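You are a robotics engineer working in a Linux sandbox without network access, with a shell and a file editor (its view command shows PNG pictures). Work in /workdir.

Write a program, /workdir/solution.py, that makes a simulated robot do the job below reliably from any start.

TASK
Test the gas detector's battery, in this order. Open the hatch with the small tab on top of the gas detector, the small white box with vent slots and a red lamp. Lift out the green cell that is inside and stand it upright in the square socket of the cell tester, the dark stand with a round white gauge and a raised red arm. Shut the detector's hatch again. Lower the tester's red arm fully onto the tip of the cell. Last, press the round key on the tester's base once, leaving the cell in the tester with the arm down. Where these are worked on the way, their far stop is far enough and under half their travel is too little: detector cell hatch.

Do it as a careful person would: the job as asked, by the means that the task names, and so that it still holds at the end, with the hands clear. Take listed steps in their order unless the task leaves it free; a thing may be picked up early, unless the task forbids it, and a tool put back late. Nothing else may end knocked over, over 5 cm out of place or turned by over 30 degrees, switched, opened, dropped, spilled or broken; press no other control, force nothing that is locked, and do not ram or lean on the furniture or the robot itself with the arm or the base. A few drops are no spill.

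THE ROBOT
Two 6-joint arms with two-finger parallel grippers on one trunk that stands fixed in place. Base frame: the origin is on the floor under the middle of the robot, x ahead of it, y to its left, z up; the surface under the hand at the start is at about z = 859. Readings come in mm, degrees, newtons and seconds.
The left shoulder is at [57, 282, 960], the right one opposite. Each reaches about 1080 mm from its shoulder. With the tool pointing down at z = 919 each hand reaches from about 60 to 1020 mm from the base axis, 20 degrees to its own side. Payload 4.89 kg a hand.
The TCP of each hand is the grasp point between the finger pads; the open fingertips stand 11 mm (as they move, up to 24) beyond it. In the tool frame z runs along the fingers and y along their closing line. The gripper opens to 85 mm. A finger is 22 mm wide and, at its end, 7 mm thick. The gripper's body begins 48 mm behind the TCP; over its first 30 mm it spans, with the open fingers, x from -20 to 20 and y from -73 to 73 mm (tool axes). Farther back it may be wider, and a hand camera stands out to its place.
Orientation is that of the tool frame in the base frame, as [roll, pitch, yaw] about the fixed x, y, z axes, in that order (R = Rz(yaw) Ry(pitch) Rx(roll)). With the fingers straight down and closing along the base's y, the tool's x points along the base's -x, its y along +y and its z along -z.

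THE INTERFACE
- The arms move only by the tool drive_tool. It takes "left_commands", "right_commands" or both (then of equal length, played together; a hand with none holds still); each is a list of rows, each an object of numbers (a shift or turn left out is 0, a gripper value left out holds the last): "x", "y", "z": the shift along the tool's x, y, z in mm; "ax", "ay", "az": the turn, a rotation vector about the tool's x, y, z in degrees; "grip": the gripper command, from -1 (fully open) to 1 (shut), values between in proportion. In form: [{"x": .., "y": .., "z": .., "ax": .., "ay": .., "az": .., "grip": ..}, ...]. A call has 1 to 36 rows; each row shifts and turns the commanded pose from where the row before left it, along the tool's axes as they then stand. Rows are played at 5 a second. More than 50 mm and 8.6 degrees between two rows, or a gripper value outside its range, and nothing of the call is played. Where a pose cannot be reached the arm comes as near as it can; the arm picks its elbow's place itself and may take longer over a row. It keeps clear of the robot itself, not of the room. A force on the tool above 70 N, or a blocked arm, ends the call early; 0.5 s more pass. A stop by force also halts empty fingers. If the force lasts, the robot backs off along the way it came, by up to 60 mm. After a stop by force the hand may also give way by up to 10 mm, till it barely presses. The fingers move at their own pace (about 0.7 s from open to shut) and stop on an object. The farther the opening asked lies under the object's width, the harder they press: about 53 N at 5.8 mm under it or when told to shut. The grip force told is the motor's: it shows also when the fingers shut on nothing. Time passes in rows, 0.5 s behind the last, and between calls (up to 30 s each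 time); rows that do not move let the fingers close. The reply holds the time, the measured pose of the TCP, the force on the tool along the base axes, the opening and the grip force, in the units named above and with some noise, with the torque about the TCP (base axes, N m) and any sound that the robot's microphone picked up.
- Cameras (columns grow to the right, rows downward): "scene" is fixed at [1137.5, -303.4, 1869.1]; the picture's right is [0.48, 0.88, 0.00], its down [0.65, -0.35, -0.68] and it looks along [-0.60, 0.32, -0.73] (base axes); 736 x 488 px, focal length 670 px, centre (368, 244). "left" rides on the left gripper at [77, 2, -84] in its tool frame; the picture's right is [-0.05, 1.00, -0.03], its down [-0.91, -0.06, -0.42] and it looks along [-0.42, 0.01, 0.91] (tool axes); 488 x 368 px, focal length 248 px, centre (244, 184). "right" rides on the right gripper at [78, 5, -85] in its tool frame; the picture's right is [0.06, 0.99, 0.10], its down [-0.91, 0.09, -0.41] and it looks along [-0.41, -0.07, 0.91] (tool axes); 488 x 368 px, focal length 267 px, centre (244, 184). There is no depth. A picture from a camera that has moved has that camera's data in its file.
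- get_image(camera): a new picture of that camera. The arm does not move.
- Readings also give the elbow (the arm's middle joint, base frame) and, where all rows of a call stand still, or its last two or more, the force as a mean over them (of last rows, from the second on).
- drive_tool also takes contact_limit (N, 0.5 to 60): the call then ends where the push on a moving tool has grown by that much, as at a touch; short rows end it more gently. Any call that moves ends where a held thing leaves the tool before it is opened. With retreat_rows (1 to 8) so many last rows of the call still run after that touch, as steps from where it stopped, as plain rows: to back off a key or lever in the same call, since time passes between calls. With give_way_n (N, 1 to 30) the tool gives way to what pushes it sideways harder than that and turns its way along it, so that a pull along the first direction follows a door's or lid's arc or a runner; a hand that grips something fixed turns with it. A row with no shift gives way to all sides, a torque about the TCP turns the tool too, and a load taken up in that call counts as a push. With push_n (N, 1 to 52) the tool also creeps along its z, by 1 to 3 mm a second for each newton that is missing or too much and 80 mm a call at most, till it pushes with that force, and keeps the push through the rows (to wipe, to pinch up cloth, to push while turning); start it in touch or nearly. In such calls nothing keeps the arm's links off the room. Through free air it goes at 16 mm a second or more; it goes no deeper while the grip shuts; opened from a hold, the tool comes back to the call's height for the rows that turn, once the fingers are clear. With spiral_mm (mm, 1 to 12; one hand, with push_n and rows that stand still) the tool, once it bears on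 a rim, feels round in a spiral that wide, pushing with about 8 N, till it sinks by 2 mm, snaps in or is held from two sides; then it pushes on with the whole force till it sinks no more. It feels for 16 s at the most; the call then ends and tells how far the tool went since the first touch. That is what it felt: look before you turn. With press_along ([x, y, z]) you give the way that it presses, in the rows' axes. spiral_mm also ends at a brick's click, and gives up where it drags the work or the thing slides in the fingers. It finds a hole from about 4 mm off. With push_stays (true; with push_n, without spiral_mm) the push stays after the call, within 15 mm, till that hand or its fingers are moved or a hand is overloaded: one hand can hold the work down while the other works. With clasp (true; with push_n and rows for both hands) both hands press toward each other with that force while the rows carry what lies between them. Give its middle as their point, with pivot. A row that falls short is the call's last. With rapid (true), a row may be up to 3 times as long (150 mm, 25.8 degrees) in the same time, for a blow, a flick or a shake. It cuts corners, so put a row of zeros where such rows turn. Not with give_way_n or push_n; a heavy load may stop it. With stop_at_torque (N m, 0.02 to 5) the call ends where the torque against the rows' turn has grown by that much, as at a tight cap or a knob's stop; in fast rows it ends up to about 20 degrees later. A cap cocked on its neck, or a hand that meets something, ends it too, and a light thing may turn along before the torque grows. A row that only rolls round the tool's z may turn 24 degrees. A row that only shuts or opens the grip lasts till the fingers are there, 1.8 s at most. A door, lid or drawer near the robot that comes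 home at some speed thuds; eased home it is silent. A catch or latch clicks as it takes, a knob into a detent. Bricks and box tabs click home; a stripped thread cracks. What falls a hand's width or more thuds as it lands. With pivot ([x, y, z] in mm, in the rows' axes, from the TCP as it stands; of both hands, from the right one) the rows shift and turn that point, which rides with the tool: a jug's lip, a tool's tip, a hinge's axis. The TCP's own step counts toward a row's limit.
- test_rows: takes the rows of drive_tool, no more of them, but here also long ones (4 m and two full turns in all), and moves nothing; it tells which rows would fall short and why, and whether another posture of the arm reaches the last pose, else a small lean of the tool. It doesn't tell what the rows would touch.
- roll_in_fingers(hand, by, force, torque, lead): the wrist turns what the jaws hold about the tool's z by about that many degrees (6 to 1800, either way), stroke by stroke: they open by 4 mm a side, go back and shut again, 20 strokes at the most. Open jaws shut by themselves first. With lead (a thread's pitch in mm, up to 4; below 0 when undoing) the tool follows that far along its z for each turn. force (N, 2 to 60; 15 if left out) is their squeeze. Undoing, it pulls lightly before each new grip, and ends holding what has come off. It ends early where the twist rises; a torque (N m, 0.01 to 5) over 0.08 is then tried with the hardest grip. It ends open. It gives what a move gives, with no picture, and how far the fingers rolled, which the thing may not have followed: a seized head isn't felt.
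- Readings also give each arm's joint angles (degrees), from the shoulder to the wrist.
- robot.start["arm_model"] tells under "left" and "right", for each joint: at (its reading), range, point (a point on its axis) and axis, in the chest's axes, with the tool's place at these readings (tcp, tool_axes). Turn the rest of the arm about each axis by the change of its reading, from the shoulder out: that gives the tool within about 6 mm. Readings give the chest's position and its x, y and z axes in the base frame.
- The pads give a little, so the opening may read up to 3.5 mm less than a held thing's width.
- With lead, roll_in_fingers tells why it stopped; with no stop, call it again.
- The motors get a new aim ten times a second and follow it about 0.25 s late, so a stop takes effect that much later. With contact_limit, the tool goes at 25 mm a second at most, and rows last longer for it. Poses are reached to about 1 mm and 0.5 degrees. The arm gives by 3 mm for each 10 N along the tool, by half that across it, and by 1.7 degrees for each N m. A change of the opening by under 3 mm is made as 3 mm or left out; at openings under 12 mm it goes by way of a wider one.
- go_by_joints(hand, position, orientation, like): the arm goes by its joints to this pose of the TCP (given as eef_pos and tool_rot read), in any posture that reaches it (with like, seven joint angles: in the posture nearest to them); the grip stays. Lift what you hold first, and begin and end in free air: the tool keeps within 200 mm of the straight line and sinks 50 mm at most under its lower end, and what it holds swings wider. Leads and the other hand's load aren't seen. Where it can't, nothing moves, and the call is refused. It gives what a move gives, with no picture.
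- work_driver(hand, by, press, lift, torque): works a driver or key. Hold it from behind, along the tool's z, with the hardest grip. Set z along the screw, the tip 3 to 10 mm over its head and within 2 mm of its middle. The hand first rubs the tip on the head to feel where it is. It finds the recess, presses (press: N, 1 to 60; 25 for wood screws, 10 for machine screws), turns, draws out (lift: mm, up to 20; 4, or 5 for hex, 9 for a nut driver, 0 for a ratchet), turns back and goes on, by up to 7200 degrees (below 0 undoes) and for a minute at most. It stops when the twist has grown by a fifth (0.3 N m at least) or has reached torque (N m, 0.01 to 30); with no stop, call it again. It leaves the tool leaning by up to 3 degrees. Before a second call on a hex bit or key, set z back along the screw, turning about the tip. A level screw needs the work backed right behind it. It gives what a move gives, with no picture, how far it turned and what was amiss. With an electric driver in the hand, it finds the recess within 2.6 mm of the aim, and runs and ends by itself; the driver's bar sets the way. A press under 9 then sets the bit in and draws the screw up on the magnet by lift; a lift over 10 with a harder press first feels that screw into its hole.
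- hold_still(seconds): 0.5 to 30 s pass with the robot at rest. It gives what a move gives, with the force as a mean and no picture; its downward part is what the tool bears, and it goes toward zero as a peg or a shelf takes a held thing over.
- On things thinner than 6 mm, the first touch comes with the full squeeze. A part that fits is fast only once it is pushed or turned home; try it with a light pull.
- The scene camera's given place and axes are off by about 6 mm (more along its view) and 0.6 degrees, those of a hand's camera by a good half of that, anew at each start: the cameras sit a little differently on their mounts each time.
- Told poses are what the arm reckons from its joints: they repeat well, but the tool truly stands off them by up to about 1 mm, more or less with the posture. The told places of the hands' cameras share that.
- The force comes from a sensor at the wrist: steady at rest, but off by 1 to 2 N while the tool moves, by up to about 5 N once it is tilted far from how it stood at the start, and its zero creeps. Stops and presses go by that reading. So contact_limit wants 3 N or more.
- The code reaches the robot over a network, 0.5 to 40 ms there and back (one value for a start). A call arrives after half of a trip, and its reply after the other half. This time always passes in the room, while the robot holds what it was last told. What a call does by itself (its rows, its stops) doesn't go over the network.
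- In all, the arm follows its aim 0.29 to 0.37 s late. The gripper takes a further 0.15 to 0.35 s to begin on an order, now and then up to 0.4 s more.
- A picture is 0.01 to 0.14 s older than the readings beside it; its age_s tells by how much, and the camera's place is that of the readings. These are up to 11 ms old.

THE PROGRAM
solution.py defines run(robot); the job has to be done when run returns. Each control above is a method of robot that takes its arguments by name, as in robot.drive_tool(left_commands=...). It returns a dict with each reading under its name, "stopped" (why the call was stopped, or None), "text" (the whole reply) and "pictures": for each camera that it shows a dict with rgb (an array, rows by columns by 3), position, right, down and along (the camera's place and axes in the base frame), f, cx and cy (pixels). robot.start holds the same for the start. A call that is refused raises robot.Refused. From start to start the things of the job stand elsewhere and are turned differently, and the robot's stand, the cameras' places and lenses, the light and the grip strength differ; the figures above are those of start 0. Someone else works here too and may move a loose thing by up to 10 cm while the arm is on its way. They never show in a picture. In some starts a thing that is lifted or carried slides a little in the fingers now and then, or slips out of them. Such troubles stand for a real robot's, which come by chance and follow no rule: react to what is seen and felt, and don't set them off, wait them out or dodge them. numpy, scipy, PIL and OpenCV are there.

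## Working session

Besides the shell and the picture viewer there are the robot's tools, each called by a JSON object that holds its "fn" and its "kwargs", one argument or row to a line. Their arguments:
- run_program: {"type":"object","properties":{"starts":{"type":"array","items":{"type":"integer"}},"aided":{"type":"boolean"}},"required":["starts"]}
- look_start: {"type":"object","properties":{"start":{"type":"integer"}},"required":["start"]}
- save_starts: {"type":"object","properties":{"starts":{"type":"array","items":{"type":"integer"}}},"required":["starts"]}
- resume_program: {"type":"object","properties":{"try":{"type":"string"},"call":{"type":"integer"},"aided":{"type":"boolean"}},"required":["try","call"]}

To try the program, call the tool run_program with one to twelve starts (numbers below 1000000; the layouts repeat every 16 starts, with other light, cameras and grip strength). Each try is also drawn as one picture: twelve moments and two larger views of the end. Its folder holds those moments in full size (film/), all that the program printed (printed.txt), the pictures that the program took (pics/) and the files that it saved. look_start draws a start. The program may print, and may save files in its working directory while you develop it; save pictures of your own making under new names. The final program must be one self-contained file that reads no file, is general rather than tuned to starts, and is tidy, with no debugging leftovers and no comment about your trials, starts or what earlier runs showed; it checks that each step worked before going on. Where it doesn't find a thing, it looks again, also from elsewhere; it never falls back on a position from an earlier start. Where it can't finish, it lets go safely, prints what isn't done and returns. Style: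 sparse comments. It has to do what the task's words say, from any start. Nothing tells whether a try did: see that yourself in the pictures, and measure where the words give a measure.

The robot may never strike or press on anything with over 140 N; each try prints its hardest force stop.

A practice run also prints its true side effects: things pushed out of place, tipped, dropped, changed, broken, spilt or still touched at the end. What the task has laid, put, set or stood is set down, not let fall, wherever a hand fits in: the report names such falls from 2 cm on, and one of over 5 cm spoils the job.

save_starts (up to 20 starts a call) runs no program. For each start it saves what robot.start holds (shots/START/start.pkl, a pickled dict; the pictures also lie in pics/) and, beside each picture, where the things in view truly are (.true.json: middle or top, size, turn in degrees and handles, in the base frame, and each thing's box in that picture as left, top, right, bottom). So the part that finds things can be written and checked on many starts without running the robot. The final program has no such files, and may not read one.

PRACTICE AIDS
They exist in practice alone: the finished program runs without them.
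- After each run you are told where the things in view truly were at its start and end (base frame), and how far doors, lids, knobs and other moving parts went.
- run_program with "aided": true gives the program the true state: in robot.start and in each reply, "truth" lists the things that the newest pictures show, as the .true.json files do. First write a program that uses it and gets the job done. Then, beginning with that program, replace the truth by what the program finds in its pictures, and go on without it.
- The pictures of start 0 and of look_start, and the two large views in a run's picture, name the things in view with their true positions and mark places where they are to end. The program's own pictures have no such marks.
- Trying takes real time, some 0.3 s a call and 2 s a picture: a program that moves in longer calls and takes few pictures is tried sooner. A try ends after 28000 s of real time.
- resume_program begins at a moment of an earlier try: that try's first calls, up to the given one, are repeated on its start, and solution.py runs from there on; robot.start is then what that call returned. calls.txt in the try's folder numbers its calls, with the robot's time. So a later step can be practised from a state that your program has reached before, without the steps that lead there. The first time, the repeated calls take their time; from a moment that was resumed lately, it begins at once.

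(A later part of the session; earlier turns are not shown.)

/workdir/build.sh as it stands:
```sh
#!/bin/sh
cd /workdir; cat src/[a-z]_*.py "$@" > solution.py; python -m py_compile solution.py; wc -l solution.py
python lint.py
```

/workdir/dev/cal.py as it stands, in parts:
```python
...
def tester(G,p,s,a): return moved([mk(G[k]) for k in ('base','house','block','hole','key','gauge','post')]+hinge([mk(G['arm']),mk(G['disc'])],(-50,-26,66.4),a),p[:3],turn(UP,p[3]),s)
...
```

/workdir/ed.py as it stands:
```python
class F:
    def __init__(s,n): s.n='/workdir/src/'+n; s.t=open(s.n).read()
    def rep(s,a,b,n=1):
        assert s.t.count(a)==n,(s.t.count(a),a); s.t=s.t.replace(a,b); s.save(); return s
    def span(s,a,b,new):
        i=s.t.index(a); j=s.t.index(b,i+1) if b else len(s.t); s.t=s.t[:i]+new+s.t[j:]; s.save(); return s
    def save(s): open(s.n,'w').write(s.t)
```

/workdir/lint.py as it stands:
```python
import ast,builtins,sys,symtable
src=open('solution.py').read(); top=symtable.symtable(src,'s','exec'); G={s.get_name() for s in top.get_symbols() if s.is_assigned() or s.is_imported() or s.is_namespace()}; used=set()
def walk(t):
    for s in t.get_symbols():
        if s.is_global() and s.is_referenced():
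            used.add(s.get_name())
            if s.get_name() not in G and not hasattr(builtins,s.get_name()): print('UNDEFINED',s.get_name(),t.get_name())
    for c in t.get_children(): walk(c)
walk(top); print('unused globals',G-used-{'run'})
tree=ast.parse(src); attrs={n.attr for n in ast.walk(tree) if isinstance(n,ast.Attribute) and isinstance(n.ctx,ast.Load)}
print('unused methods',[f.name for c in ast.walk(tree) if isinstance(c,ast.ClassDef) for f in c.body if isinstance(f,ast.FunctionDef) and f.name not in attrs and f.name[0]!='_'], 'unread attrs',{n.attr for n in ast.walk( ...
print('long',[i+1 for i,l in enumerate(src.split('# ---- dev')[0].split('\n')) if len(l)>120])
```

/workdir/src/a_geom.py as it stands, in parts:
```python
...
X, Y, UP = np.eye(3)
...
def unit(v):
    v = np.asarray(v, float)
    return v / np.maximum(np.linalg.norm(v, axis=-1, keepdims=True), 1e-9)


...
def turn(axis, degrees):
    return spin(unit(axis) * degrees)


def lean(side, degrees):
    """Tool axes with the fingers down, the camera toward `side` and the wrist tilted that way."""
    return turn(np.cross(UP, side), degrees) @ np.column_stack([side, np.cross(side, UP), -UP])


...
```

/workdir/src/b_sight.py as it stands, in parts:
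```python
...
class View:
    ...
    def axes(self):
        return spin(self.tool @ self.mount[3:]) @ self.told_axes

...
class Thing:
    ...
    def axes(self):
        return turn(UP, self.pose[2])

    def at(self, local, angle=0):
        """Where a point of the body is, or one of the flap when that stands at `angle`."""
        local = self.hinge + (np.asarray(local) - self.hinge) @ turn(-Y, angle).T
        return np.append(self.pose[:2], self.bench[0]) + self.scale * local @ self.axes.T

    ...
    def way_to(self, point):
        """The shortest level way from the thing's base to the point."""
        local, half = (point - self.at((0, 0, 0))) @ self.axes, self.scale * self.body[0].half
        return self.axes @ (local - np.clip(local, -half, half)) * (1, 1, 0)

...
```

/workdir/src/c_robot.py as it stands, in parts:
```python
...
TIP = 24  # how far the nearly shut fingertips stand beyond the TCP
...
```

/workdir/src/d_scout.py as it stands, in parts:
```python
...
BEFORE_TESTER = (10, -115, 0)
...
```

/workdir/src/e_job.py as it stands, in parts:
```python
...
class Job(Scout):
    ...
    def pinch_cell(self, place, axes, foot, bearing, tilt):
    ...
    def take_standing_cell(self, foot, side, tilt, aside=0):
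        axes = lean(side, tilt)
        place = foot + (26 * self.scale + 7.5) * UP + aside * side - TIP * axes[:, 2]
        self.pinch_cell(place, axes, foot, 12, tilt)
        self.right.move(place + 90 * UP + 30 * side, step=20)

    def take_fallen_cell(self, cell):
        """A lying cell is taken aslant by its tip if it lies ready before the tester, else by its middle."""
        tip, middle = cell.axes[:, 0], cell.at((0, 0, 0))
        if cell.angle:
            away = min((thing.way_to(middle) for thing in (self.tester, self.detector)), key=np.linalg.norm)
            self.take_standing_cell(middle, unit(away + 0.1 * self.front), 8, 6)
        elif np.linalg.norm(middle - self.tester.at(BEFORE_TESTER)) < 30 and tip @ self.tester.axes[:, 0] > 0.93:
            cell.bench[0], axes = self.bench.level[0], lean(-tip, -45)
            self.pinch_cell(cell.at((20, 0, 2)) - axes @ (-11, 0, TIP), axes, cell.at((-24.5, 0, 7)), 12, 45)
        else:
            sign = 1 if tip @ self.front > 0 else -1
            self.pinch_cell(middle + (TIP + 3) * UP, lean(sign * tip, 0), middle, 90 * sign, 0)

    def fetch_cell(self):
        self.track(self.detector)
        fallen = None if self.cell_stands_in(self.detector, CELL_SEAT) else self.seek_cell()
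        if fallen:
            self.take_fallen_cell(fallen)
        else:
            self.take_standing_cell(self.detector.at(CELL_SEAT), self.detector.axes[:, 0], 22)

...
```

```bash
cd /workdir && cat src/c_robot.py; cat dev/t8.py; cat dev/wrap.py
```

```text
# ---------------------------------------------------------------- the robot

OPEN, SHUT = 85, 0
TIP = 24  # how far the nearly shut fingertips stand beyond the TCP
ROW_KEYS = ("x", "y", "z", "ax", "ay", "az")


class Rig:
    """The robot with its two hands, its latest readings and the number of clicks heard."""

    def __init__(self, robot):
        self.robot, self.readings, self.clicks = robot, dict(robot.start), 0
        self.left, self.right = Hand(self, "left"), Hand(self, "right")

    def call(self, name, **arguments):
        try:
            reply = getattr(self.robot, name)(**arguments)
        except self.robot.Refused as refusal:
            raise Trouble(f"the robot refused a call ({refusal})")
        self.readings.update(reply)
        self.clicks += "click" in str(reply.get("heard"))
        return reply

    def drive(self, rows, **options):
        """Plays each hand's rows; tells why they ended early, if they did."""
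        reply = self.call("drive_tool", **{f"{hand.side}_commands": rows[hand] for hand in rows}, **options)
        short = next((key for key in reply if "out of reach" in key), None)
        for hand in (self.left, self.right):
            if reply["stopped"] or hand in rows and (short or "push_n" in options):
                hand.aim = hand.place, hand.axes
                continue
            for row in rows.get(hand, ()):
                (place, axes), step = hand.aim, [row.get(key, 0) for key in ROW_KEYS]
                hand.aim = place + axes @ step[:3], axes @ spin(step[3:])
        return reply["stopped"] or short


class Hand:
    """One arm. `aim` is its commanded pose, from which rows are reckoned; `place` and `axes` are measured."""

    def __init__(self, rig, side):
        self.rig, self.side = rig, side
        self.aim = self.place, self.axes

    def read(self, name):
        return np.array(self.rig.readings[f"{self.side}_{name}"], float)

    @property
    def place(self):
        return self.read("eef_pos")

    @property
    def axes(self):
        return Rotation.from_euler("xyz", self.read("tool_rot"), degrees=True).as_matrix()

    @property
    def force(self):
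        return self.read("ft_force")

    @property
    def width(self):
        return float(self.read("width"))

    def holds(self, width):
        return abs(self.width - width) < 4 and self.read("grasp_force") > 5

    def parts(self):
        return moved(gripper(self.width), self.place, self.axes)

    def row(self, shift, twist=np.zeros(3), axes=None):
        """A row for a shift and a twist that are given in the base's axes."""
        axes = self.aim[1] if axes is None else axes
        return dict(zip(ROW_KEYS, map(float, np.r_[shift @ axes, twist @ axes])))

    def rows(self, poses, step=45, swing=8):
        (place, axes), rows = self.aim, []
        for goal, goal_axes in poses:
            twist = np.degrees(Rotation.from_matrix(goal_axes @ axes.T).as_rotvec())
            count = int(max(np.linalg.norm(goal - place) / step, np.linalg.norm(twist) / swing) + 0.999)
            rows += [self.row((goal - place) / count, twist / count, spin(twist * i / count) @ axes)
                     for i in range(count)]
            place, axes = goal, goal_axes
        return rows or [{}]

    def reaches(self, poses):
        rows = self.rows(poses, 400, 90)
        return "every row" in self.rig.call("test_rows", **{f"{self.side}_commands": rows})["text"]

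    def drive(self, rows, opening=None, **options):
        if opening is not None:
            rows = [dict(row, grip=float(np.clip(1 - 2 * opening / OPEN, -1, 1))) for row in rows]
        for i in range(0, len(rows), 36):
            stopped = self.rig.drive({self: rows[i:i + 36]}, **options)
            if stopped:
                return stopped
        return None

    def follow(self, poses, step=45, opening=None, slack=7, **options):
        stopped = self.drive(self.rows(poses, step), opening, **options)
        if np.linalg.norm(self.place - poses[-1][0]) > slack:
            self.aim = self.place, self.axes
            raise Trouble(f"the {self.side} hand fell short of its goal ({stopped or 'held back'})")

    def move(self, place, axes=None, **options):
        self.follow([(place, self.aim[1] if axes is None else axes)], **options)

    def creep(self, place):
        """The last stretch to a place close to things: slow, and given up at a touch."""
        self.move(place, slack=3, contact_limit=5)

    def touch(self, place):
        """Goes toward the place until something is felt."""
        self.move(place, slack=np.inf, contact_limit=4)

    def grip(self, opening):
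        self.drive([{}, {}], opening)

    def lift(self, height):
        self.move(self.place + height * UP, step=25, slack=np.inf)

    def press(self, clicks, rest, step, depth):
        """Presses down till the thing bears: lightly after a further click, else hard. Tells whether it did."""
        for _ in range(int(depth / step)):
            push = (self.force - rest)[2]
            if push > (6 if self.rig.clicks > clicks else 60) or self.drive([self.row(-step * UP)]):
                return True
        return False
exec(open('/workdir/dev/off.py').read())
import json
for r in ('026_start200','026_start201','026_start203','026_start204','028_start200','028_start204','028_start135'):
    D=pickle.load(open(f'runs/{r}/data.pkl','rb')); b=Bench(); b.state[:]=D[-1]['state']
    T=D[-1]['truth']['rechargeable cell']; c=np.array(T['centre'])
    views=[mkview(d,b) for d in D[-3:]]
    t=time.time()
    cell=fallen_cell(views,np.r_[c[:2]+(10,-14),b.level[0]+27],b.level[1])
    print(r,cell and (cell.at((0,0,7),cell.angle)-c,cell.pose[2:],cell.match(views)*100),T['yaw'],time.time()-t)


# ---- dev logging
import pickle, time, sys, traceback
_run = run
def run(robot):
    np.set_printoptions(precision=1, suppress=True, linewidth=200)
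    data, log, J, T = [], [], [], {}
    def where():
        return "/".join(f.name for f in traceback.extract_stack() if f.name in dir(Job) and f.name not in ("snap", "achieve", "__init__"))
    call0, snap0, init0 = Rig.call, Job.snap, Job.__init__
    def call(self, name, **kw):
        r = call0(self, name, **kw)
        for t in r.get("truth") or []: T[t["name"]] = t
        if name == "drive_tool":
            o = {k: v for k, v in kw.items() if "commands" not in k}
            log.append("%.1f %s %s %s | %s %s" % (r["clock"], where(), o or "", " ; ".join("%s p%s F%s w%s g%s" % (s[0].upper(), r[s + "_eef_pos"], r[s + "_ft_force"], r[s + "_width"], r[s + "_grasp_force"]) for s in ("left", "right") if s + "_commands" in kw), r.get("heard", ""), "TOUCH" if "as was asked" in str(r["stopped"]) else (r["stopped"] or "")[:130]))
            if any("out of reach" in k for k in r): log.append("   OUT OF REACH")
        elif name == "test_rows" and "every row" not in r["text"]: log.append("   test: " + r["text"][:160].replace("\n", " "))
        return r
    def snap(self, camera="right"):
        v = snap0(self, camera)
        data.append(dict(tag=where(), cam=camera, pic=self.rig.readings["pictures"][camera], p=self.right.place, R=self.right.axes, width=self.right.width, truth=dict(T), state=self.bench.state.copy(), held=self.held and tuple(self.held), hands={h.side: (h.place, h.axes, h.width) for h in (self.left, self.right)}))
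        log.append("   pic %d %s" % (len(data) - 1, where()))
        return v
    def init(self, robot):
        J.append(self); init0(self, robot)
    drive0 = Rig.drive
    def drive(self, rows, **kw):
        r = drive0(self, rows, **kw)
        log[-1] += " E" + " ".join("%s%.1f" % (h.place - h.aim[0], np.degrees(Rotation.from_matrix(h.axes @ h.aim[1].T).magnitude())) for h in rows)
        return r
    Rig.drive = drive
    saved = [(Rig, "drive", drive0), (Rig, "call", call0), (Job, "snap", snap0), (Job, "__init__", init0)]
    def spy(cls, name):
        f = getattr(cls, name); saved.append((cls, name, f))
        def g(self, *a, **k):
            t = time.process_time(); r = f(self, *a, **k)
            log.append("   %s %s -> %s state %s (%.1fs)" % (name, getattr(a[0], "name", "") if a else "", np.round(r, 2) if isinstance(r, float) else r, J[0].bench.state * np.r_[[1] * 7, 100, [1] * 8], time.process_time() - t))
            return r
        setattr(cls, name, g)
    Rig.call, Job.snap, Job.__init__ = call, snap, init
    for c, n in ((Bench, "search"), (Bench, "follow"), (View, "area")) + tuple(globals().get("SPY", ())): spy(c, n)
    try:
        _run(robot)
    finally:
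        for c, n, f in saved: setattr(c, n, f)
        pickle.dump(data, open("data.pkl", "wb")); open("log.txt", "w").write("\n".join(log) + "\n")
```

```bash
cd /workdir && python - <<'E'
from ed import F
F('e_job.py').rep('''        tip, middle = cell.axes[:, 0], cell.at((0, 0, 0))
        if cell.angle:''','''        cell.bench[0] = max(cell.bench[0], self.bench.level[0])
        tip, middle = cell.axes[:, 0], cell.at((0, 0, 0))
        if cell.angle:''')
E
./build.sh dev/fault.py dev/wrap.py
```

```text
1188 solution.py
unused globals {'os', 'sys'}
unused methods [] unread attrs set()
long [1107]
```

{"fn": "run_program", "kwargs": {
  "starts": [200,202,203,204,205,135],
  "aided": true
}}

```text
start 200: the program ran to its end; ended at 400 s after 288 calls; force stops 0; side effects: cell1 was dropped, not set down; picture: runs/029_start200/film.png
truly, at the start (base frame, mm): detector cell hatch middle [394.0, 16.0, 829.0], turned to -0.0 degrees (shut 0.0, open 130.0); tester bay top [425.0, -124.0, 772.0], turned -97.0 degrees; tester contact arm middle [430.0, -86.0, 844.0], turned to 112.4 degrees (shut 0.0, open 120.0); cell test key middle [419.0, -171.0, 775.0], slid to -0.0 (shut 0.0, open 3.0); door key card middle [586.0, -457.0, 758.0], turned -85.0 degrees; door key card middle [525.0, -459.0, 758.0], turned -89.0 degrees; ink pad middle [587.0, 105.0, 763.0], turned -84.0 degrees; door key card middle [650.0, -455.0, 758.0], turned -87.0 degrees; wrapped lavender soap middle [590.0, -555.0, 766.0], turned -85.0 degrees; wrapped lavender soap middle [531.0, -557.0, 766.0], turned 94.0 degrees; card write key middle [777.0, -454.0, 794.0], slid to -0.0 (shut 0.0, open 3.0); detector test key middle [398.0, 73.0, 841.0], slid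 to -0.0 (shut 0.0, open 3.0); guest shower gel bottle middle [583.0, -615.0, 794.0], turned -85.0 degrees; guest shower gel bottle middle [534.0, -616.0, 794.0], turned -88.0 degrees; cleaned stamp middle [505.0, 18.0, 790.0], turned -91.0 degrees; dental kit box middle [650.0, -609.0, 767.0], turned -88.0 degrees
truly, at the end (base frame, mm): detector cell hatch middle [395.0, 49.0, 862.0], turned to 130.0 degrees (shut 0.0, open 130.0); rechargeable cell middle [418.0, -47.0, 765.0], turned 6.0 degrees; tester bay top [422.0, -123.0, 771.0], turned -97.0 degrees; tester contact arm middle [426.0, -85.0, 843.0], turned to 112.1 degrees (shut 0.0, open 120.0); cell test key middle [416.0, -170.0, 775.0], slid to -0.0 (shut 0.0, open 3.0); cell tester middle [444.0, -143.0, 803.0], turned -97.0 degrees; gas detector middle [395.0, 50.0, 798.0], turned -94.0 degrees; changeover card middle [533.0, -84.0, 758.0], turned -83.0 degrees; cleaned stamp middle [505.0, 18.0, 790.0], turned -91.0 degrees; shampoo drawer middle [437.0, -72.0, 622.0], slid to 0.0 (shut 0.0, open 356.0); ink pad middle [587.0, 105.0, 763.0], turned -84.0 degrees; cotton guest napkin middle [685.0, 678.0, 809.0], its own corners [[823.0, 519.0, 809.0], [804.0, 839.0, 811.0], [556.0, 832.0, 810.0], [575.0, 511.0, 810.0]], 100% lying open; door key card middle [525.0, -459.0, 758.0], turned -89.0 degrees; door key card middle [586.0, -457.0, 758.0], turned -85.0 degrees
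truly, parts that move: detector cell hatch turns from 0 (shut) to 130 (open) degrees: -0 at the start, -0 to 130 on the way, 130 at the end; tester contact arm turns from 0 (shut) to 120 (open) degrees: 112.4 at the start, 112.1 to 112.4 on the way, 112.1 at the end; cell test key slides from 0 (shut) to 3 (open) mm: -0 at the start, -0 to -0 on the way, -0 at the end; card write key slides from 0 (shut) to 3 (open) mm: -0 at the start, -0 to -0 on the way, -0 at the end; detector test key slides from 0 (shut) to 3 (open) mm: -0 at the start, -0 to -0 on the way, -0 at the end; shampoo drawer slides from 0 (shut) to 356 (open) mm: 0 at the start, 0 to 0 on the way, 0 at the end; charger contact bar turns from 0 (shut) to 110 (open) degrees: -0 at the start, -0 to -0 on the way, -0 at the end; soaps drawer slides from 0 (shut) to 356 (open) mm: 0 at the start, 0 to 0 on the way, 0 at the end
fault ('drop', 0.6)
Looking again: the cell is not between the fingers.
Looking again: the right hand fell short of its goal (stopped in row 2 (right hand): the force on the tool changed by as much as was asked; the commanded pose now lies on the row's line, as far along as the tool got).
Looking again: the right hand fell short of its goal (stopped in row 2 (right hand): the force on the tool changed by as much as was asked; the commanded pose now lies on the row's line, as far along as the tool got).
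Looking again: the right hand fell short of its goal (stopped in row 2 (right hand): the force on the tool changed by as much as was asked; the commanded pose now lies on the row's line, as far along as the tool got).
Looking again: the right hand fell short of its goal (stopped in row 2 (right hand): the force on the tool changed by as much as was asked; the commanded pose now lies on the row's line, as far along as the tool got).
Looking again: the right hand fell short of its goal (stopped in row 2 (right hand): the force on the tool changed by as much as was asked; the commanded pose now lies on the row's line, as far along as the tool got).
Looking again: the right hand fell short of its goal (stopped in row 2 (right hand): the force on the tool changed by as much as was asked; the commanded pose now lies on the row's line, as far along as the tool got).
Stopped, as the right hand fell short of its goal (stopped in row 2 (right hand): the force on the tool changed by as much as was asked; the commanded pose now lies on the row's line, as far along as the tool got). Not done: standing the cell in the tester, shutting the hatch, lowering the red arm, pressing the key.

start 202: the program ran to its end; ended at 346 s after 269 calls; force stops 0; side effects: none; picture: runs/029_start202/film.png
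truly, at the start (base frame, mm): detector cell hatch middle [445.0, 78.0, 861.0], turned to -0.0 degrees (shut 0.0, open 130.0); tester bay top [489.0, -79.0, 804.0], turned -74.0 degrees; tester contact arm middle [478.0, -40.0, 874.0], turned to 120.0 degrees (shut 0.0, open 120.0); cell test key middle [502.0, -124.0, 807.0], slid to -0.0 (shut 0.0, open 3.0); ink pad middle [656.0, 164.0, 796.0], turned -81.0 degrees; detector test key middle [458.0, 134.0, 873.0], slid to -0.0 (shut 0.0, open 3.0); cell tester middle [517.0, -90.0, 835.0], turned -74.0 degrees; cleaned stamp middle [574.0, 73.0, 822.0], turned -88.0 degrees; gas detector middle [453.0, 114.0, 830.0], turned -103.0 degrees; changeover card middle [606.0, -23.0, 791.0], turned -80.0 degrees; door key card middle [623.0, -396.0, 791.0], turned -85.0 degrees; door key card middle [684.0, -390.0, 791.0], turned -82.0 degrees
truly, at the end (base frame, mm): detector cell hatch middle [443.0, 77.0, 861.0], turned to -0.0 degrees (shut 0.0, open 130.0); rechargeable cell middle [490.0, -80.0, 827.0], turned 162.0 degrees; tester bay top [490.0, -79.0, 804.0], turned -74.0 degrees; tester contact arm middle [488.0, -74.0, 854.0], turned to -0.0 degrees (shut 0.0, open 120.0); cell test key middle [503.0, -125.0, 807.0], slid to -0.0 (shut 0.0, open 3.0); cell tester middle [518.0, -90.0, 835.0], turned -74.0 degrees; changeover card middle [606.0, -23.0, 791.0], turned -80.0 degrees; detector test key middle [456.0, 133.0, 873.0], slid to -0.0 (shut 0.0, open 3.0); gas detector middle [452.0, 112.0, 830.0], turned -103.0 degrees; cleaned stamp middle [574.0, 73.0, 822.0], turned -88.0 degrees; door key card middle [623.0, -396.0, 791.0], turned -85.0 degrees; ink pad middle [656.0, 164.0, 796.0], turned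 -81.0 degrees; door key card middle [684.0, -390.0, 791.0], turned -82.0 degrees
truly, parts that move: detector cell hatch turns from 0 (shut) to 130 (open) degrees: -0 at the start, -0 to 130 on the way, -0 at the end; tester contact arm turns from 0 (shut) to 120 (open) degrees: 120 at the start, -0 to 120 on the way, -0 at the end; cell test key slides from 0 (shut) to 3 (open) mm: -0 at the start, -0 to 2.8 on the way, -0 at the end; detector test key slides from 0 (shut) to 3 (open) mm: -0 at the start, -0 to -0 on the way, -0 at the end; charger contact bar turns from 0 (shut) to 110 (open) degrees: -0 at the start, -0 to -0 on the way, -0 at the end; soaps drawer slides from 0 (shut) to 375 (open) mm: 0 at the start, 0 to 0 on the way, 0 at the end
fault ('drop', 0.1)
Looking again: the cell is not between the fingers.
The cell has been tested.

start 203: the program ran to its end; ended at 390 s after 276 calls; force stops 0; side effects: none; picture: runs/029_start203/film.png
truly, at the start (base frame, mm): detector cell hatch middle [458.0, 98.0, 968.0], turned to -0.0 degrees (shut 0.0, open 130.0); tester bay top [469.0, -72.0, 902.0], turned -95.0 degrees; tester contact arm middle [473.0, -26.0, 983.0], turned to 120.0 degrees (shut 0.0, open 120.0); cell test key middle [464.0, -126.0, 907.0], slid to -0.0 (shut 0.0, open 3.0); detector test key middle [466.0, 163.0, 982.0], slid to -0.0 (shut 0.0, open 3.0); cell tester middle [495.0, -95.0, 939.0], turned -95.0 degrees; gas detector middle [463.0, 140.0, 933.0], turned -97.0 degrees; changeover card middle [611.0, -29.0, 888.0], turned -83.0 degrees; cleaned stamp middle [582.0, 82.0, 924.0], turned -91.0 degrees; ink pad middle [677.0, 180.0, 894.0], turned -84.0 degrees; door key card middle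 [605.0, -455.0, 888.0], turned -89.0 degrees; door key card middle [675.0, -453.0, 888.0], turned -85.0 degrees; door key card middle [749.0, -450.0, 888.0], turned -87.0 degrees
truly, at the end (base frame, mm): detector cell hatch middle [457.0, 94.0, 968.0], turned to -0.0 degrees (shut 0.0, open 130.0); rechargeable cell middle [452.0, -70.0, 930.0], turned 71.0 degrees; tester bay top [452.0, -71.0, 903.0], turned -92.0 degrees; tester contact arm middle [453.0, -65.0, 960.0], turned to -0.0 degrees (shut 0.0, open 120.0); cell test key middle [451.0, -125.0, 907.0], slid to -0.0 (shut 0.0, open 3.0); cell tester middle [479.0, -93.0, 939.0], turned -92.0 degrees; detector test key middle [465.0, 159.0, 982.0], slid to -0.0 (shut 0.0, open 3.0); gas detector middle [462.0, 136.0, 933.0], turned -97.0 degrees; changeover card middle [611.0, -29.0, 888.0], turned -83.0 degrees; cleaned stamp middle [582.0, 82.0, 924.0], turned -91.0 degrees; ink pad middle [677.0, 180.0, 894.0], turned -84.0 degrees
truly, parts that move: detector cell hatch turns from 0 (shut) to 130 (open) degrees: -0 at the start, -0 to 130 on the way, -0 at the end; tester contact arm turns from 0 (shut) to 120 (open) degrees: 120 at the start, -0 to 120 on the way, -0 at the end; cell test key slides from 0 (shut) to 3 (open) mm: -0 at the start, -0 to 3.2 on the way, -0 at the end; detector test key slides from 0 (shut) to 3 (open) mm: -0 at the start, -0 to -0 on the way, -0 at the end
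fault ('drop', 0.3)
Looking again: the cell is not between the fingers.
The cell has been tested.

start 204: the program ran to its end; ended at 390 s after 303 calls; force stops 0; side effects: none; picture: runs/029_start204/film.png
truly, at the start (base frame, mm): detector cell hatch middle [436.0, 82.0, 949.0], turned to -0.0 degrees (shut 0.0, open 130.0); tester bay top [427.0, -71.0, 890.0], turned -83.0 degrees; tester contact arm middle [422.0, -31.0, 963.0], turned to 115.4 degrees (shut 0.0, open 120.0); cell test key middle [432.0, -118.0, 894.0], slid to -0.0 (shut 0.0, open 3.0); cell tester middle [453.0, -86.0, 923.0], turned -83.0 degrees; detector test key middle [450.0, 139.0, 961.0], slid to -0.0 (shut 0.0, open 3.0); changeover card middle [565.0, -20.0, 877.0], turned -87.0 degrees; door key card middle [534.0, -411.0, 878.0], turned -93.0 degrees; door key card middle [597.0, -414.0, 878.0], turned -89.0 degrees; gas detector middle [445.0, 118.0, 917.0], turned -104.0 degrees; door key card middle [659.0, -416.0, 878.0], turned -91.0 degrees; charger contact bar middle [827.0, -171.0, 944.0], turned to -0.0 degrees (shut 0.0, open 110.0); cleaned stamp middle [546.0, 84.0, 910.0], turned -95.0 degrees; ink pad middle [633.0, 169.0, 883.0], turned -88.0 degrees; wrapped lavender soap middle [593.0, -515.0, 901.0], turned -89.0 degrees; cell charger middle [830.0, -171.0, 896.0], turned -90.0 degrees
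truly, at the end (base frame, mm): detector cell hatch middle [435.0, 80.0, 949.0], turned to -0.0 degrees (shut 0.0, open 130.0); rechargeable cell middle [425.0, -71.0, 915.0], turned -177.0 degrees; tester bay top [426.0, -71.0, 890.0], turned -83.0 degrees; tester contact arm middle [426.0, -65.0, 941.0], turned to -0.0 degrees (shut 0.0, open 120.0); cell test key middle [432.0, -118.0, 894.0], slid to -0.0 (shut 0.0, open 3.0); cell tester middle [453.0, -86.0, 923.0], turned -83.0 degrees; detector test key middle [449.0, 136.0, 961.0], slid to -0.0 (shut 0.0, open 3.0); gas detector middle [444.0, 116.0, 917.0], turned -104.0 degrees; changeover card middle [565.0, -20.0, 877.0], turned -87.0 degrees; cleaned stamp middle [546.0, 84.0, 910.0], turned -95.0 degrees; shampoo drawer middle [473.0, -5.0, 720.0], slid to 0.0 (shut 0.0, open 354.0); ink pad middle [633.0, 169.0, 883.0], turned -88.0 degrees; door key card middle [534.0, -411.0, 878.0], turned -93.0 degrees
truly, parts that move: detector cell hatch turns from 0 (shut) to 130 (open) degrees: -0 at the start, -0 to 130 on the way, -0 at the end; tester contact arm turns from 0 (shut) to 120 (open) degrees: 115.4 at the start, -0 to 115.5 on the way, -0 at the end; cell test key slides from 0 (shut) to 3 (open) mm: -0 at the start, -0 to 2.9 on the way, -0 at the end; detector test key slides from 0 (shut) to 3 (open) mm: -0 at the start, -0 to -0 on the way, -0 at the end; charger contact bar turns from 0 (shut) to 110 (open) degrees: -0 at the start, -0 to -0 on the way, -0 at the end; card write key slides from 0 (shut) to 3 (open) mm: -0 at the start, -0 to -0 on the way, -0 at the end; shampoo drawer slides from 0 (shut) to 354 (open) mm: 0 at the start, 0 to 0 on the way, 0 at the end; soaps drawer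 slides from 0 (shut) to 354 (open) mm: 0 at the start, 0 to 0 on the way, 0 at the end
fault ('drop', 0)
Looking again: the cell is not between the fingers.
Looking again: the cell is not between the fingers.
The cell has been tested.

start 205: the program ran to its end; ended at 340 s after 275 calls; force stops 0; side effects: none; picture: runs/029_start205/film.png
truly, at the start (base frame, mm): detector cell hatch middle [363.0, 130.0, 861.0], turned to -0.0 degrees (shut 0.0, open 130.0); tester bay top [381.0, 0.0, 805.0], turned -82.0 degrees; tester contact arm middle [376.0, 39.0, 874.0], turned to 115.8 degrees (shut 0.0, open 120.0); cell test key middle [387.0, -45.0, 808.0], slid to -0.0 (shut 0.0, open 3.0); charger contact bar middle [759.0, -91.0, 857.0], turned to -0.0 degrees (shut 0.0, open 110.0); cell charger middle [762.0, -91.0, 810.0], turned -87.0 degrees; cell tester middle [407.0, -14.0, 836.0], turned -82.0 degrees; card write key middle [732.0, -328.0, 828.0], slid to -0.0 (shut 0.0, open 3.0); cell charger plug middle [903.0, -58.0, 956.0], turned -87.0 degrees; door key card middle [610.0, -328.0, 792.0], turned -88.0 degrees; door key card middle [549.0, -329.0, 792.0], turned -86.0 degrees; key card coder middle [771.0, -275.0, 808.0], turned -87.0 degrees; ink pad middle [555.0, 216.0, 798.0], turned -85.0 degrees; key card coder plug middle [914.0, -261.0, 956.0], turned -87.0 degrees; changeover card middle [498.0, 37.0, 792.0], turned -84.0 degrees; door key card middle [489.0, -330.0, 792.0], turned -89.0 degrees
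truly, at the end (base frame, mm): detector cell hatch middle [362.0, 129.0, 861.0], turned to -0.0 degrees (shut 0.0, open 130.0); rechargeable cell middle [380.0, -1.0, 828.0], turned 6.0 degrees; tester bay top [381.0, 0.0, 805.0], turned -82.0 degrees; tester contact arm middle [380.0, 6.0, 854.0], turned to -0.0 degrees (shut 0.0, open 120.0); cell test key middle [387.0, -46.0, 808.0], slid to -0.0 (shut 0.0, open 3.0); cell tester middle [406.0, -14.0, 836.0], turned -82.0 degrees; detector test key middle [377.0, 183.0, 873.0], slid to -0.0 (shut 0.0, open 3.0); gas detector middle [372.0, 164.0, 831.0], turned -105.0 degrees; changeover card middle [498.0, 37.0, 792.0], turned -84.0 degrees; cleaned stamp middle [475.0, 132.0, 823.0], turned -92.0 degrees; ink pad middle [555.0, 216.0, 798.0], turned -85.0 degrees; door key card middle [489.0, -330.0, 792.0], turned -89.0 degrees; door key card middle [549.0, -329.0, 792.0], turned -86.0 degrees; charger contact bar middle [759.0, -91.0, 857.0], turned to -0.0 degrees (shut 0.0, open 110.0); cotton guest napkin middle [651.0, 783.0, 802.0], its own corners [[785.0, 626.0, 801.0], [769.0, 940.0, 803.0], [527.0, 936.0, 802.0], [542.0, 622.0, 802.0]], 100% lying open
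truly, parts that move: detector cell hatch turns from 0 (shut) to 130 (open) degrees: -0 at the start, -0 to 130 on the way, -0 at the end; tester contact arm turns from 0 (shut) to 120 (open) degrees: 115.8 at the start, -0 to 115.8 on the way, -0 at the end; cell test key slides from 0 (shut) to 3 (open) mm: -0 at the start, -0 to 2.8 on the way, -0 at the end; charger contact bar turns from 0 (shut) to 110 (open) degrees: -0 at the start, -0 to -0 on the way, -0 at the end; card write key slides from 0 (shut) to 3 (open) mm: -0 at the start, -0 to -0 on the way, -0 at the end; detector test key slides from 0 (shut) to 3 (open) mm: -0 at the start, -0 to -0 on the way, -0 at the end
fault ('drop', 1)
Looking again: the cell is not between the fingers.
The cell has been tested.

start 135: the program ran to its end; ended at 377 s after 332 calls; force stops 0; side effects: none; picture: runs/029_start135/film.png
truly, at the start (base frame, mm): detector cell hatch middle [779.0, 101.0, 1051.0], turned to -0.0 degrees (shut 0.0, open 130.0); tester bay top [756.0, -61.0, 988.0], turned -100.0 degrees; tester contact arm middle [764.0, -17.0, 1065.0], turned to 120.0 degrees (shut 0.0, open 120.0); cell test key middle [747.0, -113.0, 992.0], slid to -0.0 (shut 0.0, open 3.0); cell tester middle [779.0, -85.0, 1023.0], turned -100.0 degrees; detector test key middle [786.0, 164.0, 1065.0], slid to -0.0 (shut 0.0, open 3.0)
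truly, at the end (base frame, mm): detector cell hatch middle [777.0, 94.0, 1051.0], turned to -0.0 degrees (shut 0.0, open 130.0); rechargeable cell middle [756.0, -62.0, 1014.0], turned -72.0 degrees; tester bay top [756.0, -61.0, 988.0], turned -100.0 degrees; tester contact arm middle [757.0, -55.0, 1043.0], turned to -0.0 degrees (shut 0.0, open 120.0); cell test key middle [747.0, -113.0, 992.0], slid to -0.0 (shut 0.0, open 3.0); cell tester middle [779.0, -85.0, 1023.0], turned -100.0 degrees; detector test key middle [784.0, 157.0, 1065.0], slid to -0.0 (shut 0.0, open 3.0); changeover card middle [904.0, -35.0, 974.0], turned -91.0 degrees; gas detector middle [782.0, 134.0, 1017.0], turned -97.0 degrees; cleaned stamp middle [890.0, 75.0, 1009.0], turned -99.0 degrees; ink pad middle [994.0, 157.0, 979.0], turned -92.0 degrees; shampoo drawer middle [802.0, -13.0, 802.0], slid to 0.0 (shut 0.0, open 399.0)
truly, parts that move: detector cell hatch turns from 0 (shut) to 130 (open) degrees: -0 at the start, -0 to 129.9 on the way, -0 at the end; tester contact arm turns from 0 (shut) to 120 (open) degrees: 120 at the start, -0 to 120 on the way, -0 at the end; cell test key slides from 0 (shut) to 3 (open) mm: -0 at the start, -0 to 3.1 on the way, -0 at the end; detector test key slides from 0 (shut) to 3 (open) mm: -0 at the start, -0 to -0 on the way, -0 at the end; shampoo drawer slides from 0 (shut) to 399 (open) mm: 0 at the start, 0 to 0 on the way, 0 at the end; soaps drawer slides from 0 (shut) to 399 (open) mm: 0 at the start, 0 to 0 on the way, 0 at the end; shower gel drawer slides from 0 (shut) to 399 (open) mm: 0 at the start, 0 to 0 on the way, 0 at the end
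fault ('drop', 0.4)
Looking again: the cell is not between the fingers.
The cell has been tested.
```

```bash
cd /workdir && cat lg; grep -n "move_cell" runs/029_start203/log.txt | grep -v "travel\|look" | cut -c1-230 | head -70
```

```text
#!/bin/sh
cut -c1-260 /workdir/runs/$1/log.txt | sed 's/state.*(/(/; s/stopped in row.*as was asked.*/TOUCH/; s/\/attempt//; s/.contact_limit.: /cl/; s/\([0-9]\), /\1 /g'
91:133.9 move_cell/fetch_cell/take_standing_cell/pinch_cell {'contact_limit': 5} R p[457.4, 94.1, 975.9] F[-0.3, -1.0, 0.7] w25.6 g0.2 |   E[ 0.5 -0.8 -0.6]0.3
92:135.6 move_cell/fetch_cell/take_standing_cell/pinch_cell  R p[457.4, 94.1, 976.0] F[-0.5, -1.1, 0.2] w15.2 g39.7 |   E[ 0.5 -0.8 -0.5]0.2
93:137.4 move_cell/fetch_cell/take_standing_cell/pinch_cell  R p[457.5, 93.9, 1009.5] F[-0.6, -0.6, -0.4] w15.2 g39.4 |   E[ 0.1 -0.2 -0.5]0.3
94:138.9 move_cell/fetch_cell/take_standing_cell  R p[454.1, 64.7, 1065.6] F[-0.2, -0.2, -0.6] w15.2 g39.5 |   E[ 0.8 -0.5 -0.9]0.3
95:139.7 move_cell/insert_cell  R p[455.9, 22.6, 1065.3] F[-0.7, -0.4, -0.1] w15.2 g39.9 |   E[ 0.5 -0.6 -0.3]0.3
96:141.6 move_cell/insert_cell  R p[456.0, 22.6, 1065.2] F[-0.3, -0.2, 0.5] w30.0 g0.1 | thud  E[ 0.6 -0.6 -0.4]0.3
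97:143.0 move_cell/insert_cell  R p[455.9, 22.6, 1065.3] F[-0.5, -0.2, 0.3] w0.0 g32.0 |   E[ 0.5 -0.6 -0.3]0.2
99:   pic 20 move_cell/insert_cell
100:147.2 move_cell/withdraw  R p[459.8, -75.0, 1093.2] F[-1.1, 0.9, -0.5] w0.0 g32.6 |   E[ 0.8 -0.5 -0.2]0.2
146:182.4 move_cell/fetch_cell/take_fallen_cell/pinch_cell {'contact_limit': 5} R p[498.1, 32.8, 912.6] F[0.0, 0.1, 0.3] w26.4 g0.0 |   E[ 0.3 -1.5 -0.6]0.2
147:183.8 move_cell/fetch_cell/take_fallen_cell/pinch_cell  R p[498.1, 32.7, 912.5] F[0.3, 0.0, -0.1] w14.8 g39.7 |   E[ 0.3 -1.6 -0.7]0.2
148:185.7 move_cell/fetch_cell/take_fallen_cell/pinch_cell  R p[498.0, 31.2, 945.9] F[0.1, 0.0, -1.1] w14.8 g39.4 |   E[-0.1 -1.5 -0.6]0.2
150:194.1 move_cell/set_cell_down {'contact_limit': 4} R p[370.3, -97.0, 912.5] F[0.0, 0.2, -0.1] w14.8 g40.1 |  TOUCH E[0. 0. 0.]0.0
151:195.3 move_cell/set_cell_down/release_cell  R p[370.3, -96.9, 912.5] F[0.4, -0.4, -0.2] w20.4 g0.1 |   E[0.  0.1 0. ]0.0
152:197.0 move_cell/set_cell_down/release_cell  R p[369.9, -97.1, 1022.9] F[0.0, -0.2, -0.4] w20.4 g0.0 |   E[-0.4 -0.2  0.4]0.3
198:236.3 move_cell/fetch_cell/take_fallen_cell/pinch_cell {'contact_limit': 5} R p[367.7, -128.6, 913.2] F[-0.9, -0.9, 1.1] w26.0 g0.1 |   E[-0.6 -0.5  0.1]0.4
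199:237.8 move_cell/fetch_cell/take_fallen_cell/pinch_cell  R p[367.7, -128.7, 913.3] F[-0.7, -1.3, 1.0] w14.8 g39.9 |   E[-0.6 -0.6  0.2]0.4
200:239.7 move_cell/fetch_cell/take_fallen_cell/pinch_cell  R p[367.3, -129.0, 947.6] F[-0.9, -0.7, 0.4] w14.8 g39.9 |   E[-0.4 -0.3  0.3]0.3
202:   pic 37 move_cell/insert_cell/insert_cell/glance
203:245.8 move_cell/insert_cell/insert_cell  R p[447.9, -75.1, 1001.0] F[-1.3, 1.3, -0.1] w14.8 g39.8 |   E[-0.9 -0.7 -0.2]0.1
204:247.4 move_cell/insert_cell/insert_cell {'contact_limit': 4} R p[448.1, -74.7, 986.3] F[-1.2, 1.6, -0.3] w14.8 g39.7 |  TOUCH E[0. 0. 0.]0.0
205:264.7 move_cell/insert_cell/insert_cell {'push_n': 6, 'spiral_mm': 6, 'press_along': [0.7083398377245288, 0.0012319776749867076, 0.705870495575071]} R p[443.1, -78.7, 984.0] F[2.1, -0.6, 7.3] w14.8 g39.7 |   E[0. 0. 0.]0.0
206:265.5 move_cell/insert_cell/insert_cell  R p[442.3, -77.8, 996.7] F[-1.6, 1.3, -1.4] w14.8 g39.9 |   E[-0.8  0.9 -2.3]0.8
207:266.4 move_cell/insert_cell/insert_cell  R p[440.4, -74.4, 998.7] F[-1.3, 1.7, -0.8] w14.8 g39.5 |   E[-0.5  1.  -2.5]0.8
208:267.9 move_cell/insert_cell/insert_cell {'contact_limit': 4} R p[440.2, -74.1, 986.1] F[-1.6, 1.5, 0.3] w14.8 g39.9 |  TOUCH E[0. 0. 0.]0.0
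209:281.7 move_cell/insert_cell/insert_cell {'push_n': 6, 'spiral_mm': 6, 'press_along': [0.7083398377245288, 0.002463951597155664, 0.7058672702675166]} R p[444.6, -73.3, 971.9] F[-1.3, 1.7, -0.6] w14.8 g39.9 |  stopped in row 3 (
210:283.1 move_cell/insert_cell/insert_cell/release_cell  R p[444.7, -73.3, 972.0] F[-1.4, 1.0, -0.2] w20.8 g0.2 |   E[0.1 0.  0.1]0.1
211:284.8 move_cell/insert_cell/insert_cell/release_cell  R p[444.6, -73.3, 1082.1] F[-1.3, 1.2, -0.6] w20.8 g0.1 |   E[-0.1  0.   0.1]0.0
212:   pic 38 move_cell/insert_cell
```

```bash
cd /workdir && grep -n "move_cell" runs/029_start200/log.txt | grep -v "look/travel" | cut -c1-230 | head -50
```

```text
82:   pic 18 move_cell/fetch_cell/track/look
84:   pic 19 move_cell/fetch_cell/track/look
90:130.1 move_cell/fetch_cell/take_standing_cell/pinch_cell/travel  R p[390.3, -18.9, 919.3] F[-0.4, -0.6, -0.5] w26.2 g0.1 |   E[ 0.1 -0.7  0.1]0.2
91:134.2 move_cell/fetch_cell/take_standing_cell/pinch_cell {'contact_limit': 5} R p[392.0, 12.6, 840.8] F[-0.3, -1.0, 0.0] w26.2 g0.1 |   E[-0.1 -1.   0.4]0.2
92:136.0 move_cell/fetch_cell/take_standing_cell/pinch_cell  R p[391.9, 12.6, 840.8] F[0.3, -0.8, -0.4] w13.1 g91.5 |   E[-0.2 -1.   0.4]0.2
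93:137.9 move_cell/fetch_cell/take_standing_cell/pinch_cell  R p[392.2, 11.5, 875.4] F[0.0, -0.9, -0.4] w13.1 g92.0 |   E[ 0.3 -1.1  0.6]0.2
94:139.4 move_cell/fetch_cell/take_standing_cell  R p[390.5, -17.3, 930.6] F[-0.4, -1.0, -0.2] w13.1 g91.8 |   E[ 0.2 -1.   0.2]0.2
95:142.3 move_cell/insert_cell  R p[405.2, -82.3, 930.9] F[0.0, 0.2, 1.1] w13.1 g91.8 |   E[ 0.6 -0.9  0.3]0.1
96:144.2 move_cell/insert_cell  R p[405.2, -82.3, 930.9] F[0.0, 0.0, 1.3] w30.4 g0.1 | thud  E[ 0.6 -0.9  0.3]0.1
97:145.8 move_cell/insert_cell  R p[405.2, -82.3, 930.9] F[-0.1, 0.3, 1.5] w0.0 g73.1 |   E[ 0.6 -0.9  0.3]0.1
98:147.1 move_cell/insert_cell/insert_cell/travel  R p[414.5, -124.9, 916.3] F[-0.3, -0.3, 1.4] w0.0 g73.3 |   E[ 0.5 -0.8  0.7]0.2
99:   pic 20 move_cell/insert_cell
100:148.2 move_cell/withdraw  R p[415.2, -125.3, 962.1] F[-0.2, -0.7, 0.9] w0.0 g73.8 |   E[ 0.7 -0.4  0.8]0.2
102:   pic 21 move_cell/track/look
104:   pic 22 move_cell/track/look
111:   pic 23 move_cell/fetch_cell/track/look
113:   pic 24 move_cell/fetch_cell/track/look
120:   pic 25 move_cell/fetch_cell/seek_cell/look
122:   pic 26 move_cell/fetch_cell/seek_cell/look
124:   pic 27 move_cell/fetch_cell/seek_cell/look
126:   pic 28 move_cell/fetch_cell/seek_cell/look
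145:180.8 move_cell/fetch_cell/take_fallen_cell/pinch_cell/travel  R p[418.4, -52.6, 870.0] F[0.2, -0.8, 0.4] w26.2 g0.2 |   E[ 0.3 -1.4  0.6]0.4
146:184.9 move_cell/fetch_cell/take_fallen_cell/pinch_cell {'contact_limit': 5} R p[418.4, -52.4, 789.9] F[0.0, -1.5, 0.1] w26.2 g0.1 |  TOUCH E[0. 0. 0.]0.0
147:186.0 move_cell/withdraw  R p[418.4, -52.6, 834.8] F[0.1, -0.6, 0.3] w26.2 g0.0 |   E[ 0.  -0.2 -0.1]0.2
149:   pic 29 move_cell/track/look
151:   pic 30 move_cell/track/look
158:   pic 31 move_cell/fetch_cell/track/look
160:   pic 32 move_cell/fetch_cell/track/look
167:   pic 33 move_cell/fetch_cell/seek_cell/look
169:   pic 34 move_cell/fetch_cell/seek_cell/look
171:   pic 35 move_cell/fetch_cell/seek_cell/look
173:   pic 36 move_cell/fetch_cell/seek_cell/look
192:219.7 move_cell/fetch_cell/take_fallen_cell/pinch_cell/travel  R p[418.5, -50.6, 869.9] F[0.1, -0.3, 0.5] w25.9 g0.0 |   E[ 0.2 -0.1  0.5]0.3
193:223.7 move_cell/fetch_cell/take_fallen_cell/pinch_cell {'contact_limit': 5} R p[418.4, -50.6, 792.3] F[0.5, -1.1, 0.0] w25.9 g0.1 |  TOUCH E[0. 0. 0.]0.0
194:225.2 move_cell/withdraw  R p[417.9, -51.6, 792.4] F[0.4, -0.6, -0.1] w40.0 g0.1 |   E[-0.5 -1.   0.1]0.1
195:226.3 move_cell/withdraw  R p[417.2, -51.4, 837.7] F[0.3, -0.7, -0.3] w40.0 g0.2 |   E[-0.7  0.2  0.3]0.1
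197:   pic 37 move_cell/track/look
199:   pic 38 move_cell/track/look
206:   pic 39 move_cell/fetch_cell/track/look
208:   pic 40 move_cell/fetch_cell/track/look
215:   pic 41 move_cell/fetch_cell/seek_cell/look
217:   pic 42 move_cell/fetch_cell/seek_cell/look
219:   pic 43 move_cell/fetch_cell/seek_cell/look
221:   pic 44 move_cell/fetch_cell/seek_cell/look
240:259.9 move_cell/fetch_cell/take_fallen_cell/pinch_cell/travel  R p[417.6, -51.4, 869.8] F[0.6, -0.7, 0.5] w26.2 g0.1 |   E[-0.6 -0.5  0.4]0.6
241:264.0 move_cell/fetch_cell/take_fallen_cell/pinch_cell {'contact_limit': 5} R p[417.8, -51.3, 792.6] F[0.2, -0.8, 0.0] w26.2 g0.2 |  TOUCH E[0. 0. 0.]0.0
242:265.1 move_cell/withdraw  R p[417.4, -51.3, 838.0] F[0.1, -0.7, 0.3] w26.2 g0.0 |   E[-0.4  0.   0.4]0.1
244:   pic 45 move_cell/track/look
246:   pic 46 move_cell/track/look
253:   pic 47 move_cell/fetch_cell/track/look
```

View /workdir/runs/029_start200/film.png

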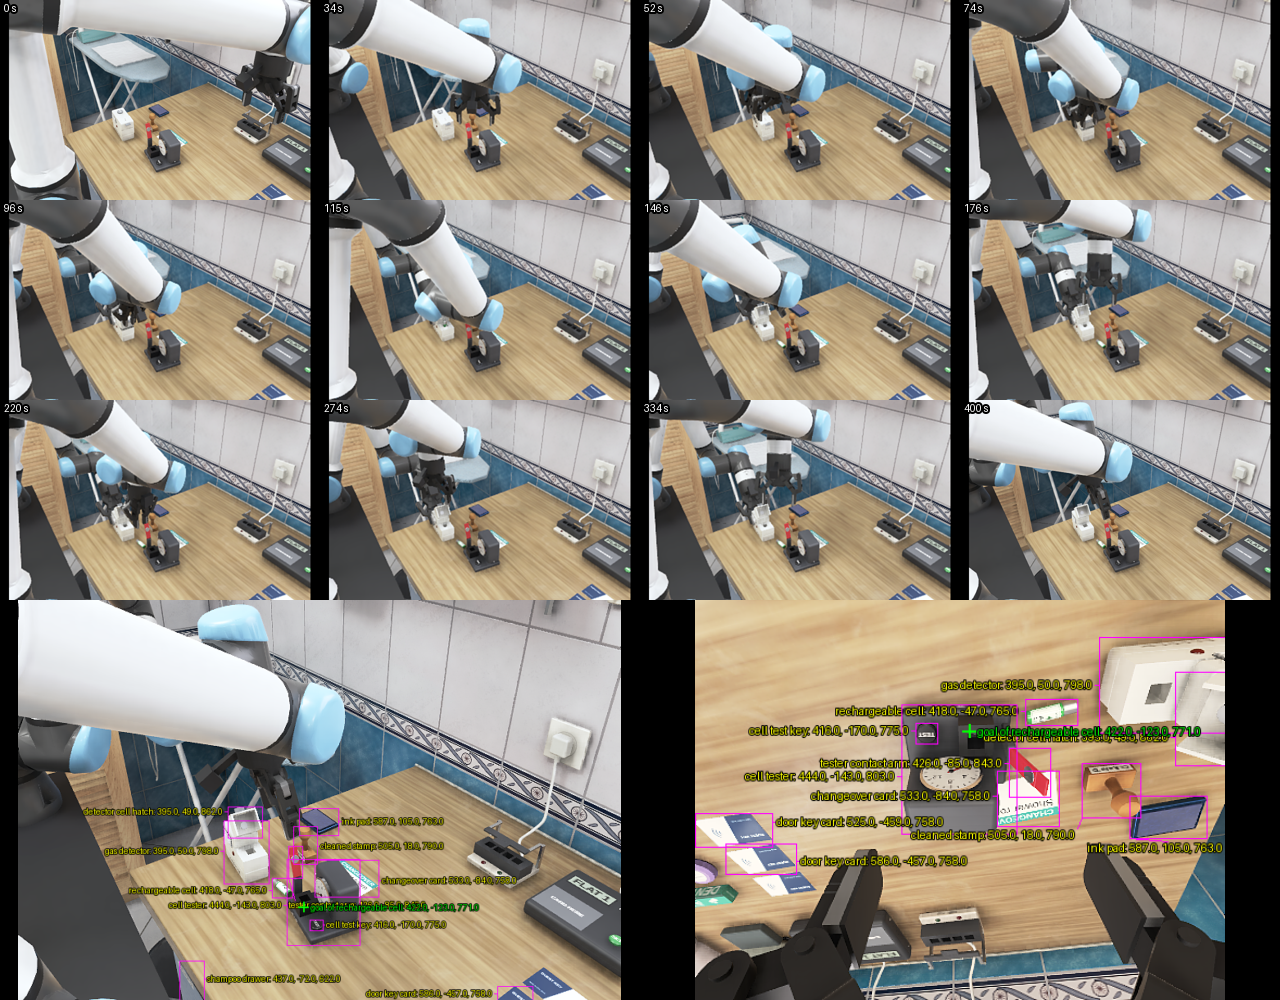

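```bash
cd /workdir && python - <<'E'
from ed import F
F('e_job.py').span('''        tip, middle = cell.axes[:, 0], cell.at((0, 0, 0))''','''    def fetch_cell''','''        tip, middle = cell.axes[:, 0], cell.at((0, 0, 0))
        away = min((thing.way_to(middle) + 0.1 * self.front for thing in (self.tester, self.detector)),
                   key=np.linalg.norm)
        if cell.angle:
            self.take_standing_cell(middle, unit(away), 8, 6)
        elif np.linalg.norm(middle - self.tester.at(BEFORE_TESTER)) < 30 and tip @ self.tester.axes[:, 0] > 0.93:
            cell.bench[0], axes = self.bench.level[0], lean(-tip, -45)
            self.pinch_cell(cell.at((20, 0, 2)) - axes @ (-11, 0, TIP), axes, cell.at((-24.5, 0, 7)), 12, 45)
        else:
            sign, cramped = 1 if tip @ self.front > 0 else -1, np.linalg.norm(away) < 50
            axes = turn(np.cross(UP, away), 10 * cramped) @ lean(sign * tip, 0)
            self.pinch_cell(middle + (3 + cramped) * UP - TIP * axes[:, 2], axes, middle, 90 * sign, 0)

''')
E
grep -n "def fetch_cell" -B22 -A4 src/e_job.py; sed -i 's/^MODE = .*/MODE = {200: ("drop", .6), 202: ("drop", .7), 203: ("drop", .8), 204: ("drop", .5), 205: ("drop", .35), 135: ("drop", .4)}/' dev/fault.py; ./build.sh dev/fault.py dev/wrap.py
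```

```text
218-    def take_standing_cell(self, foot, side, tilt, aside=0):
219-        axes = lean(side, tilt)
220-        place = foot + (26 * self.scale + 7.5) * UP + aside * side - TIP * axes[:, 2]
221-        self.pinch_cell(place, axes, foot, 12, tilt)
222-        self.right.move(place + 90 * UP + 30 * side, step=20)
223-
224-    def take_fallen_cell(self, cell):
225-        """A lying cell is taken aslant by its tip if it lies ready before the tester, else by its middle."""
226-        cell.bench[0] = max(cell.bench[0], self.bench.level[0])
227-        tip, middle = cell.axes[:, 0], cell.at((0, 0, 0))
228-        away = min((thing.way_to(middle) + 0.1 * self.front for thing in (self.tester, self.detector)),
229-                   key=np.linalg.norm)
230-        if cell.angle:
231-            self.take_standing_cell(middle, unit(away), 8, 6)
232-        elif np.linalg.norm(middle - self.tester.at(BEFORE_TESTER)) < 30 and tip @ self.tester.axes[:, 0] > 0.93:
233-            cell.bench[0], axes = self.bench.level[0], lean(-tip, -45)
234-            self.pinch_cell(cell.at((20, 0, 2)) - axes @ (-11, 0, TIP), axes, cell.at((-24.5, 0, 7)), 12, 45)
235-        else:
236-            sign, cramped = 1 if tip @ self.front > 0 else -1, np.linalg.norm(away) < 50
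237-            axes = turn(np.cross(UP, away), 10 * cramped) @ lean(sign * tip, 0)
238-            self.pinch_cell(middle + (3 + cramped) * UP - TIP * axes[:, 2], axes, middle, 90 * sign, 0)
239-
240:    def fetch_cell(self):
241-        self.track(self.detector)
242-        fallen = None if self.cell_stands_in(self.detector, CELL_SEAT) else self.seek_cell()
243-        if fallen:
244-            self.take_fallen_cell(fallen)
1190 solution.py
unused globals {'os', 'sys'}
unused methods [] unread attrs set()
long [1108, 1109]
```

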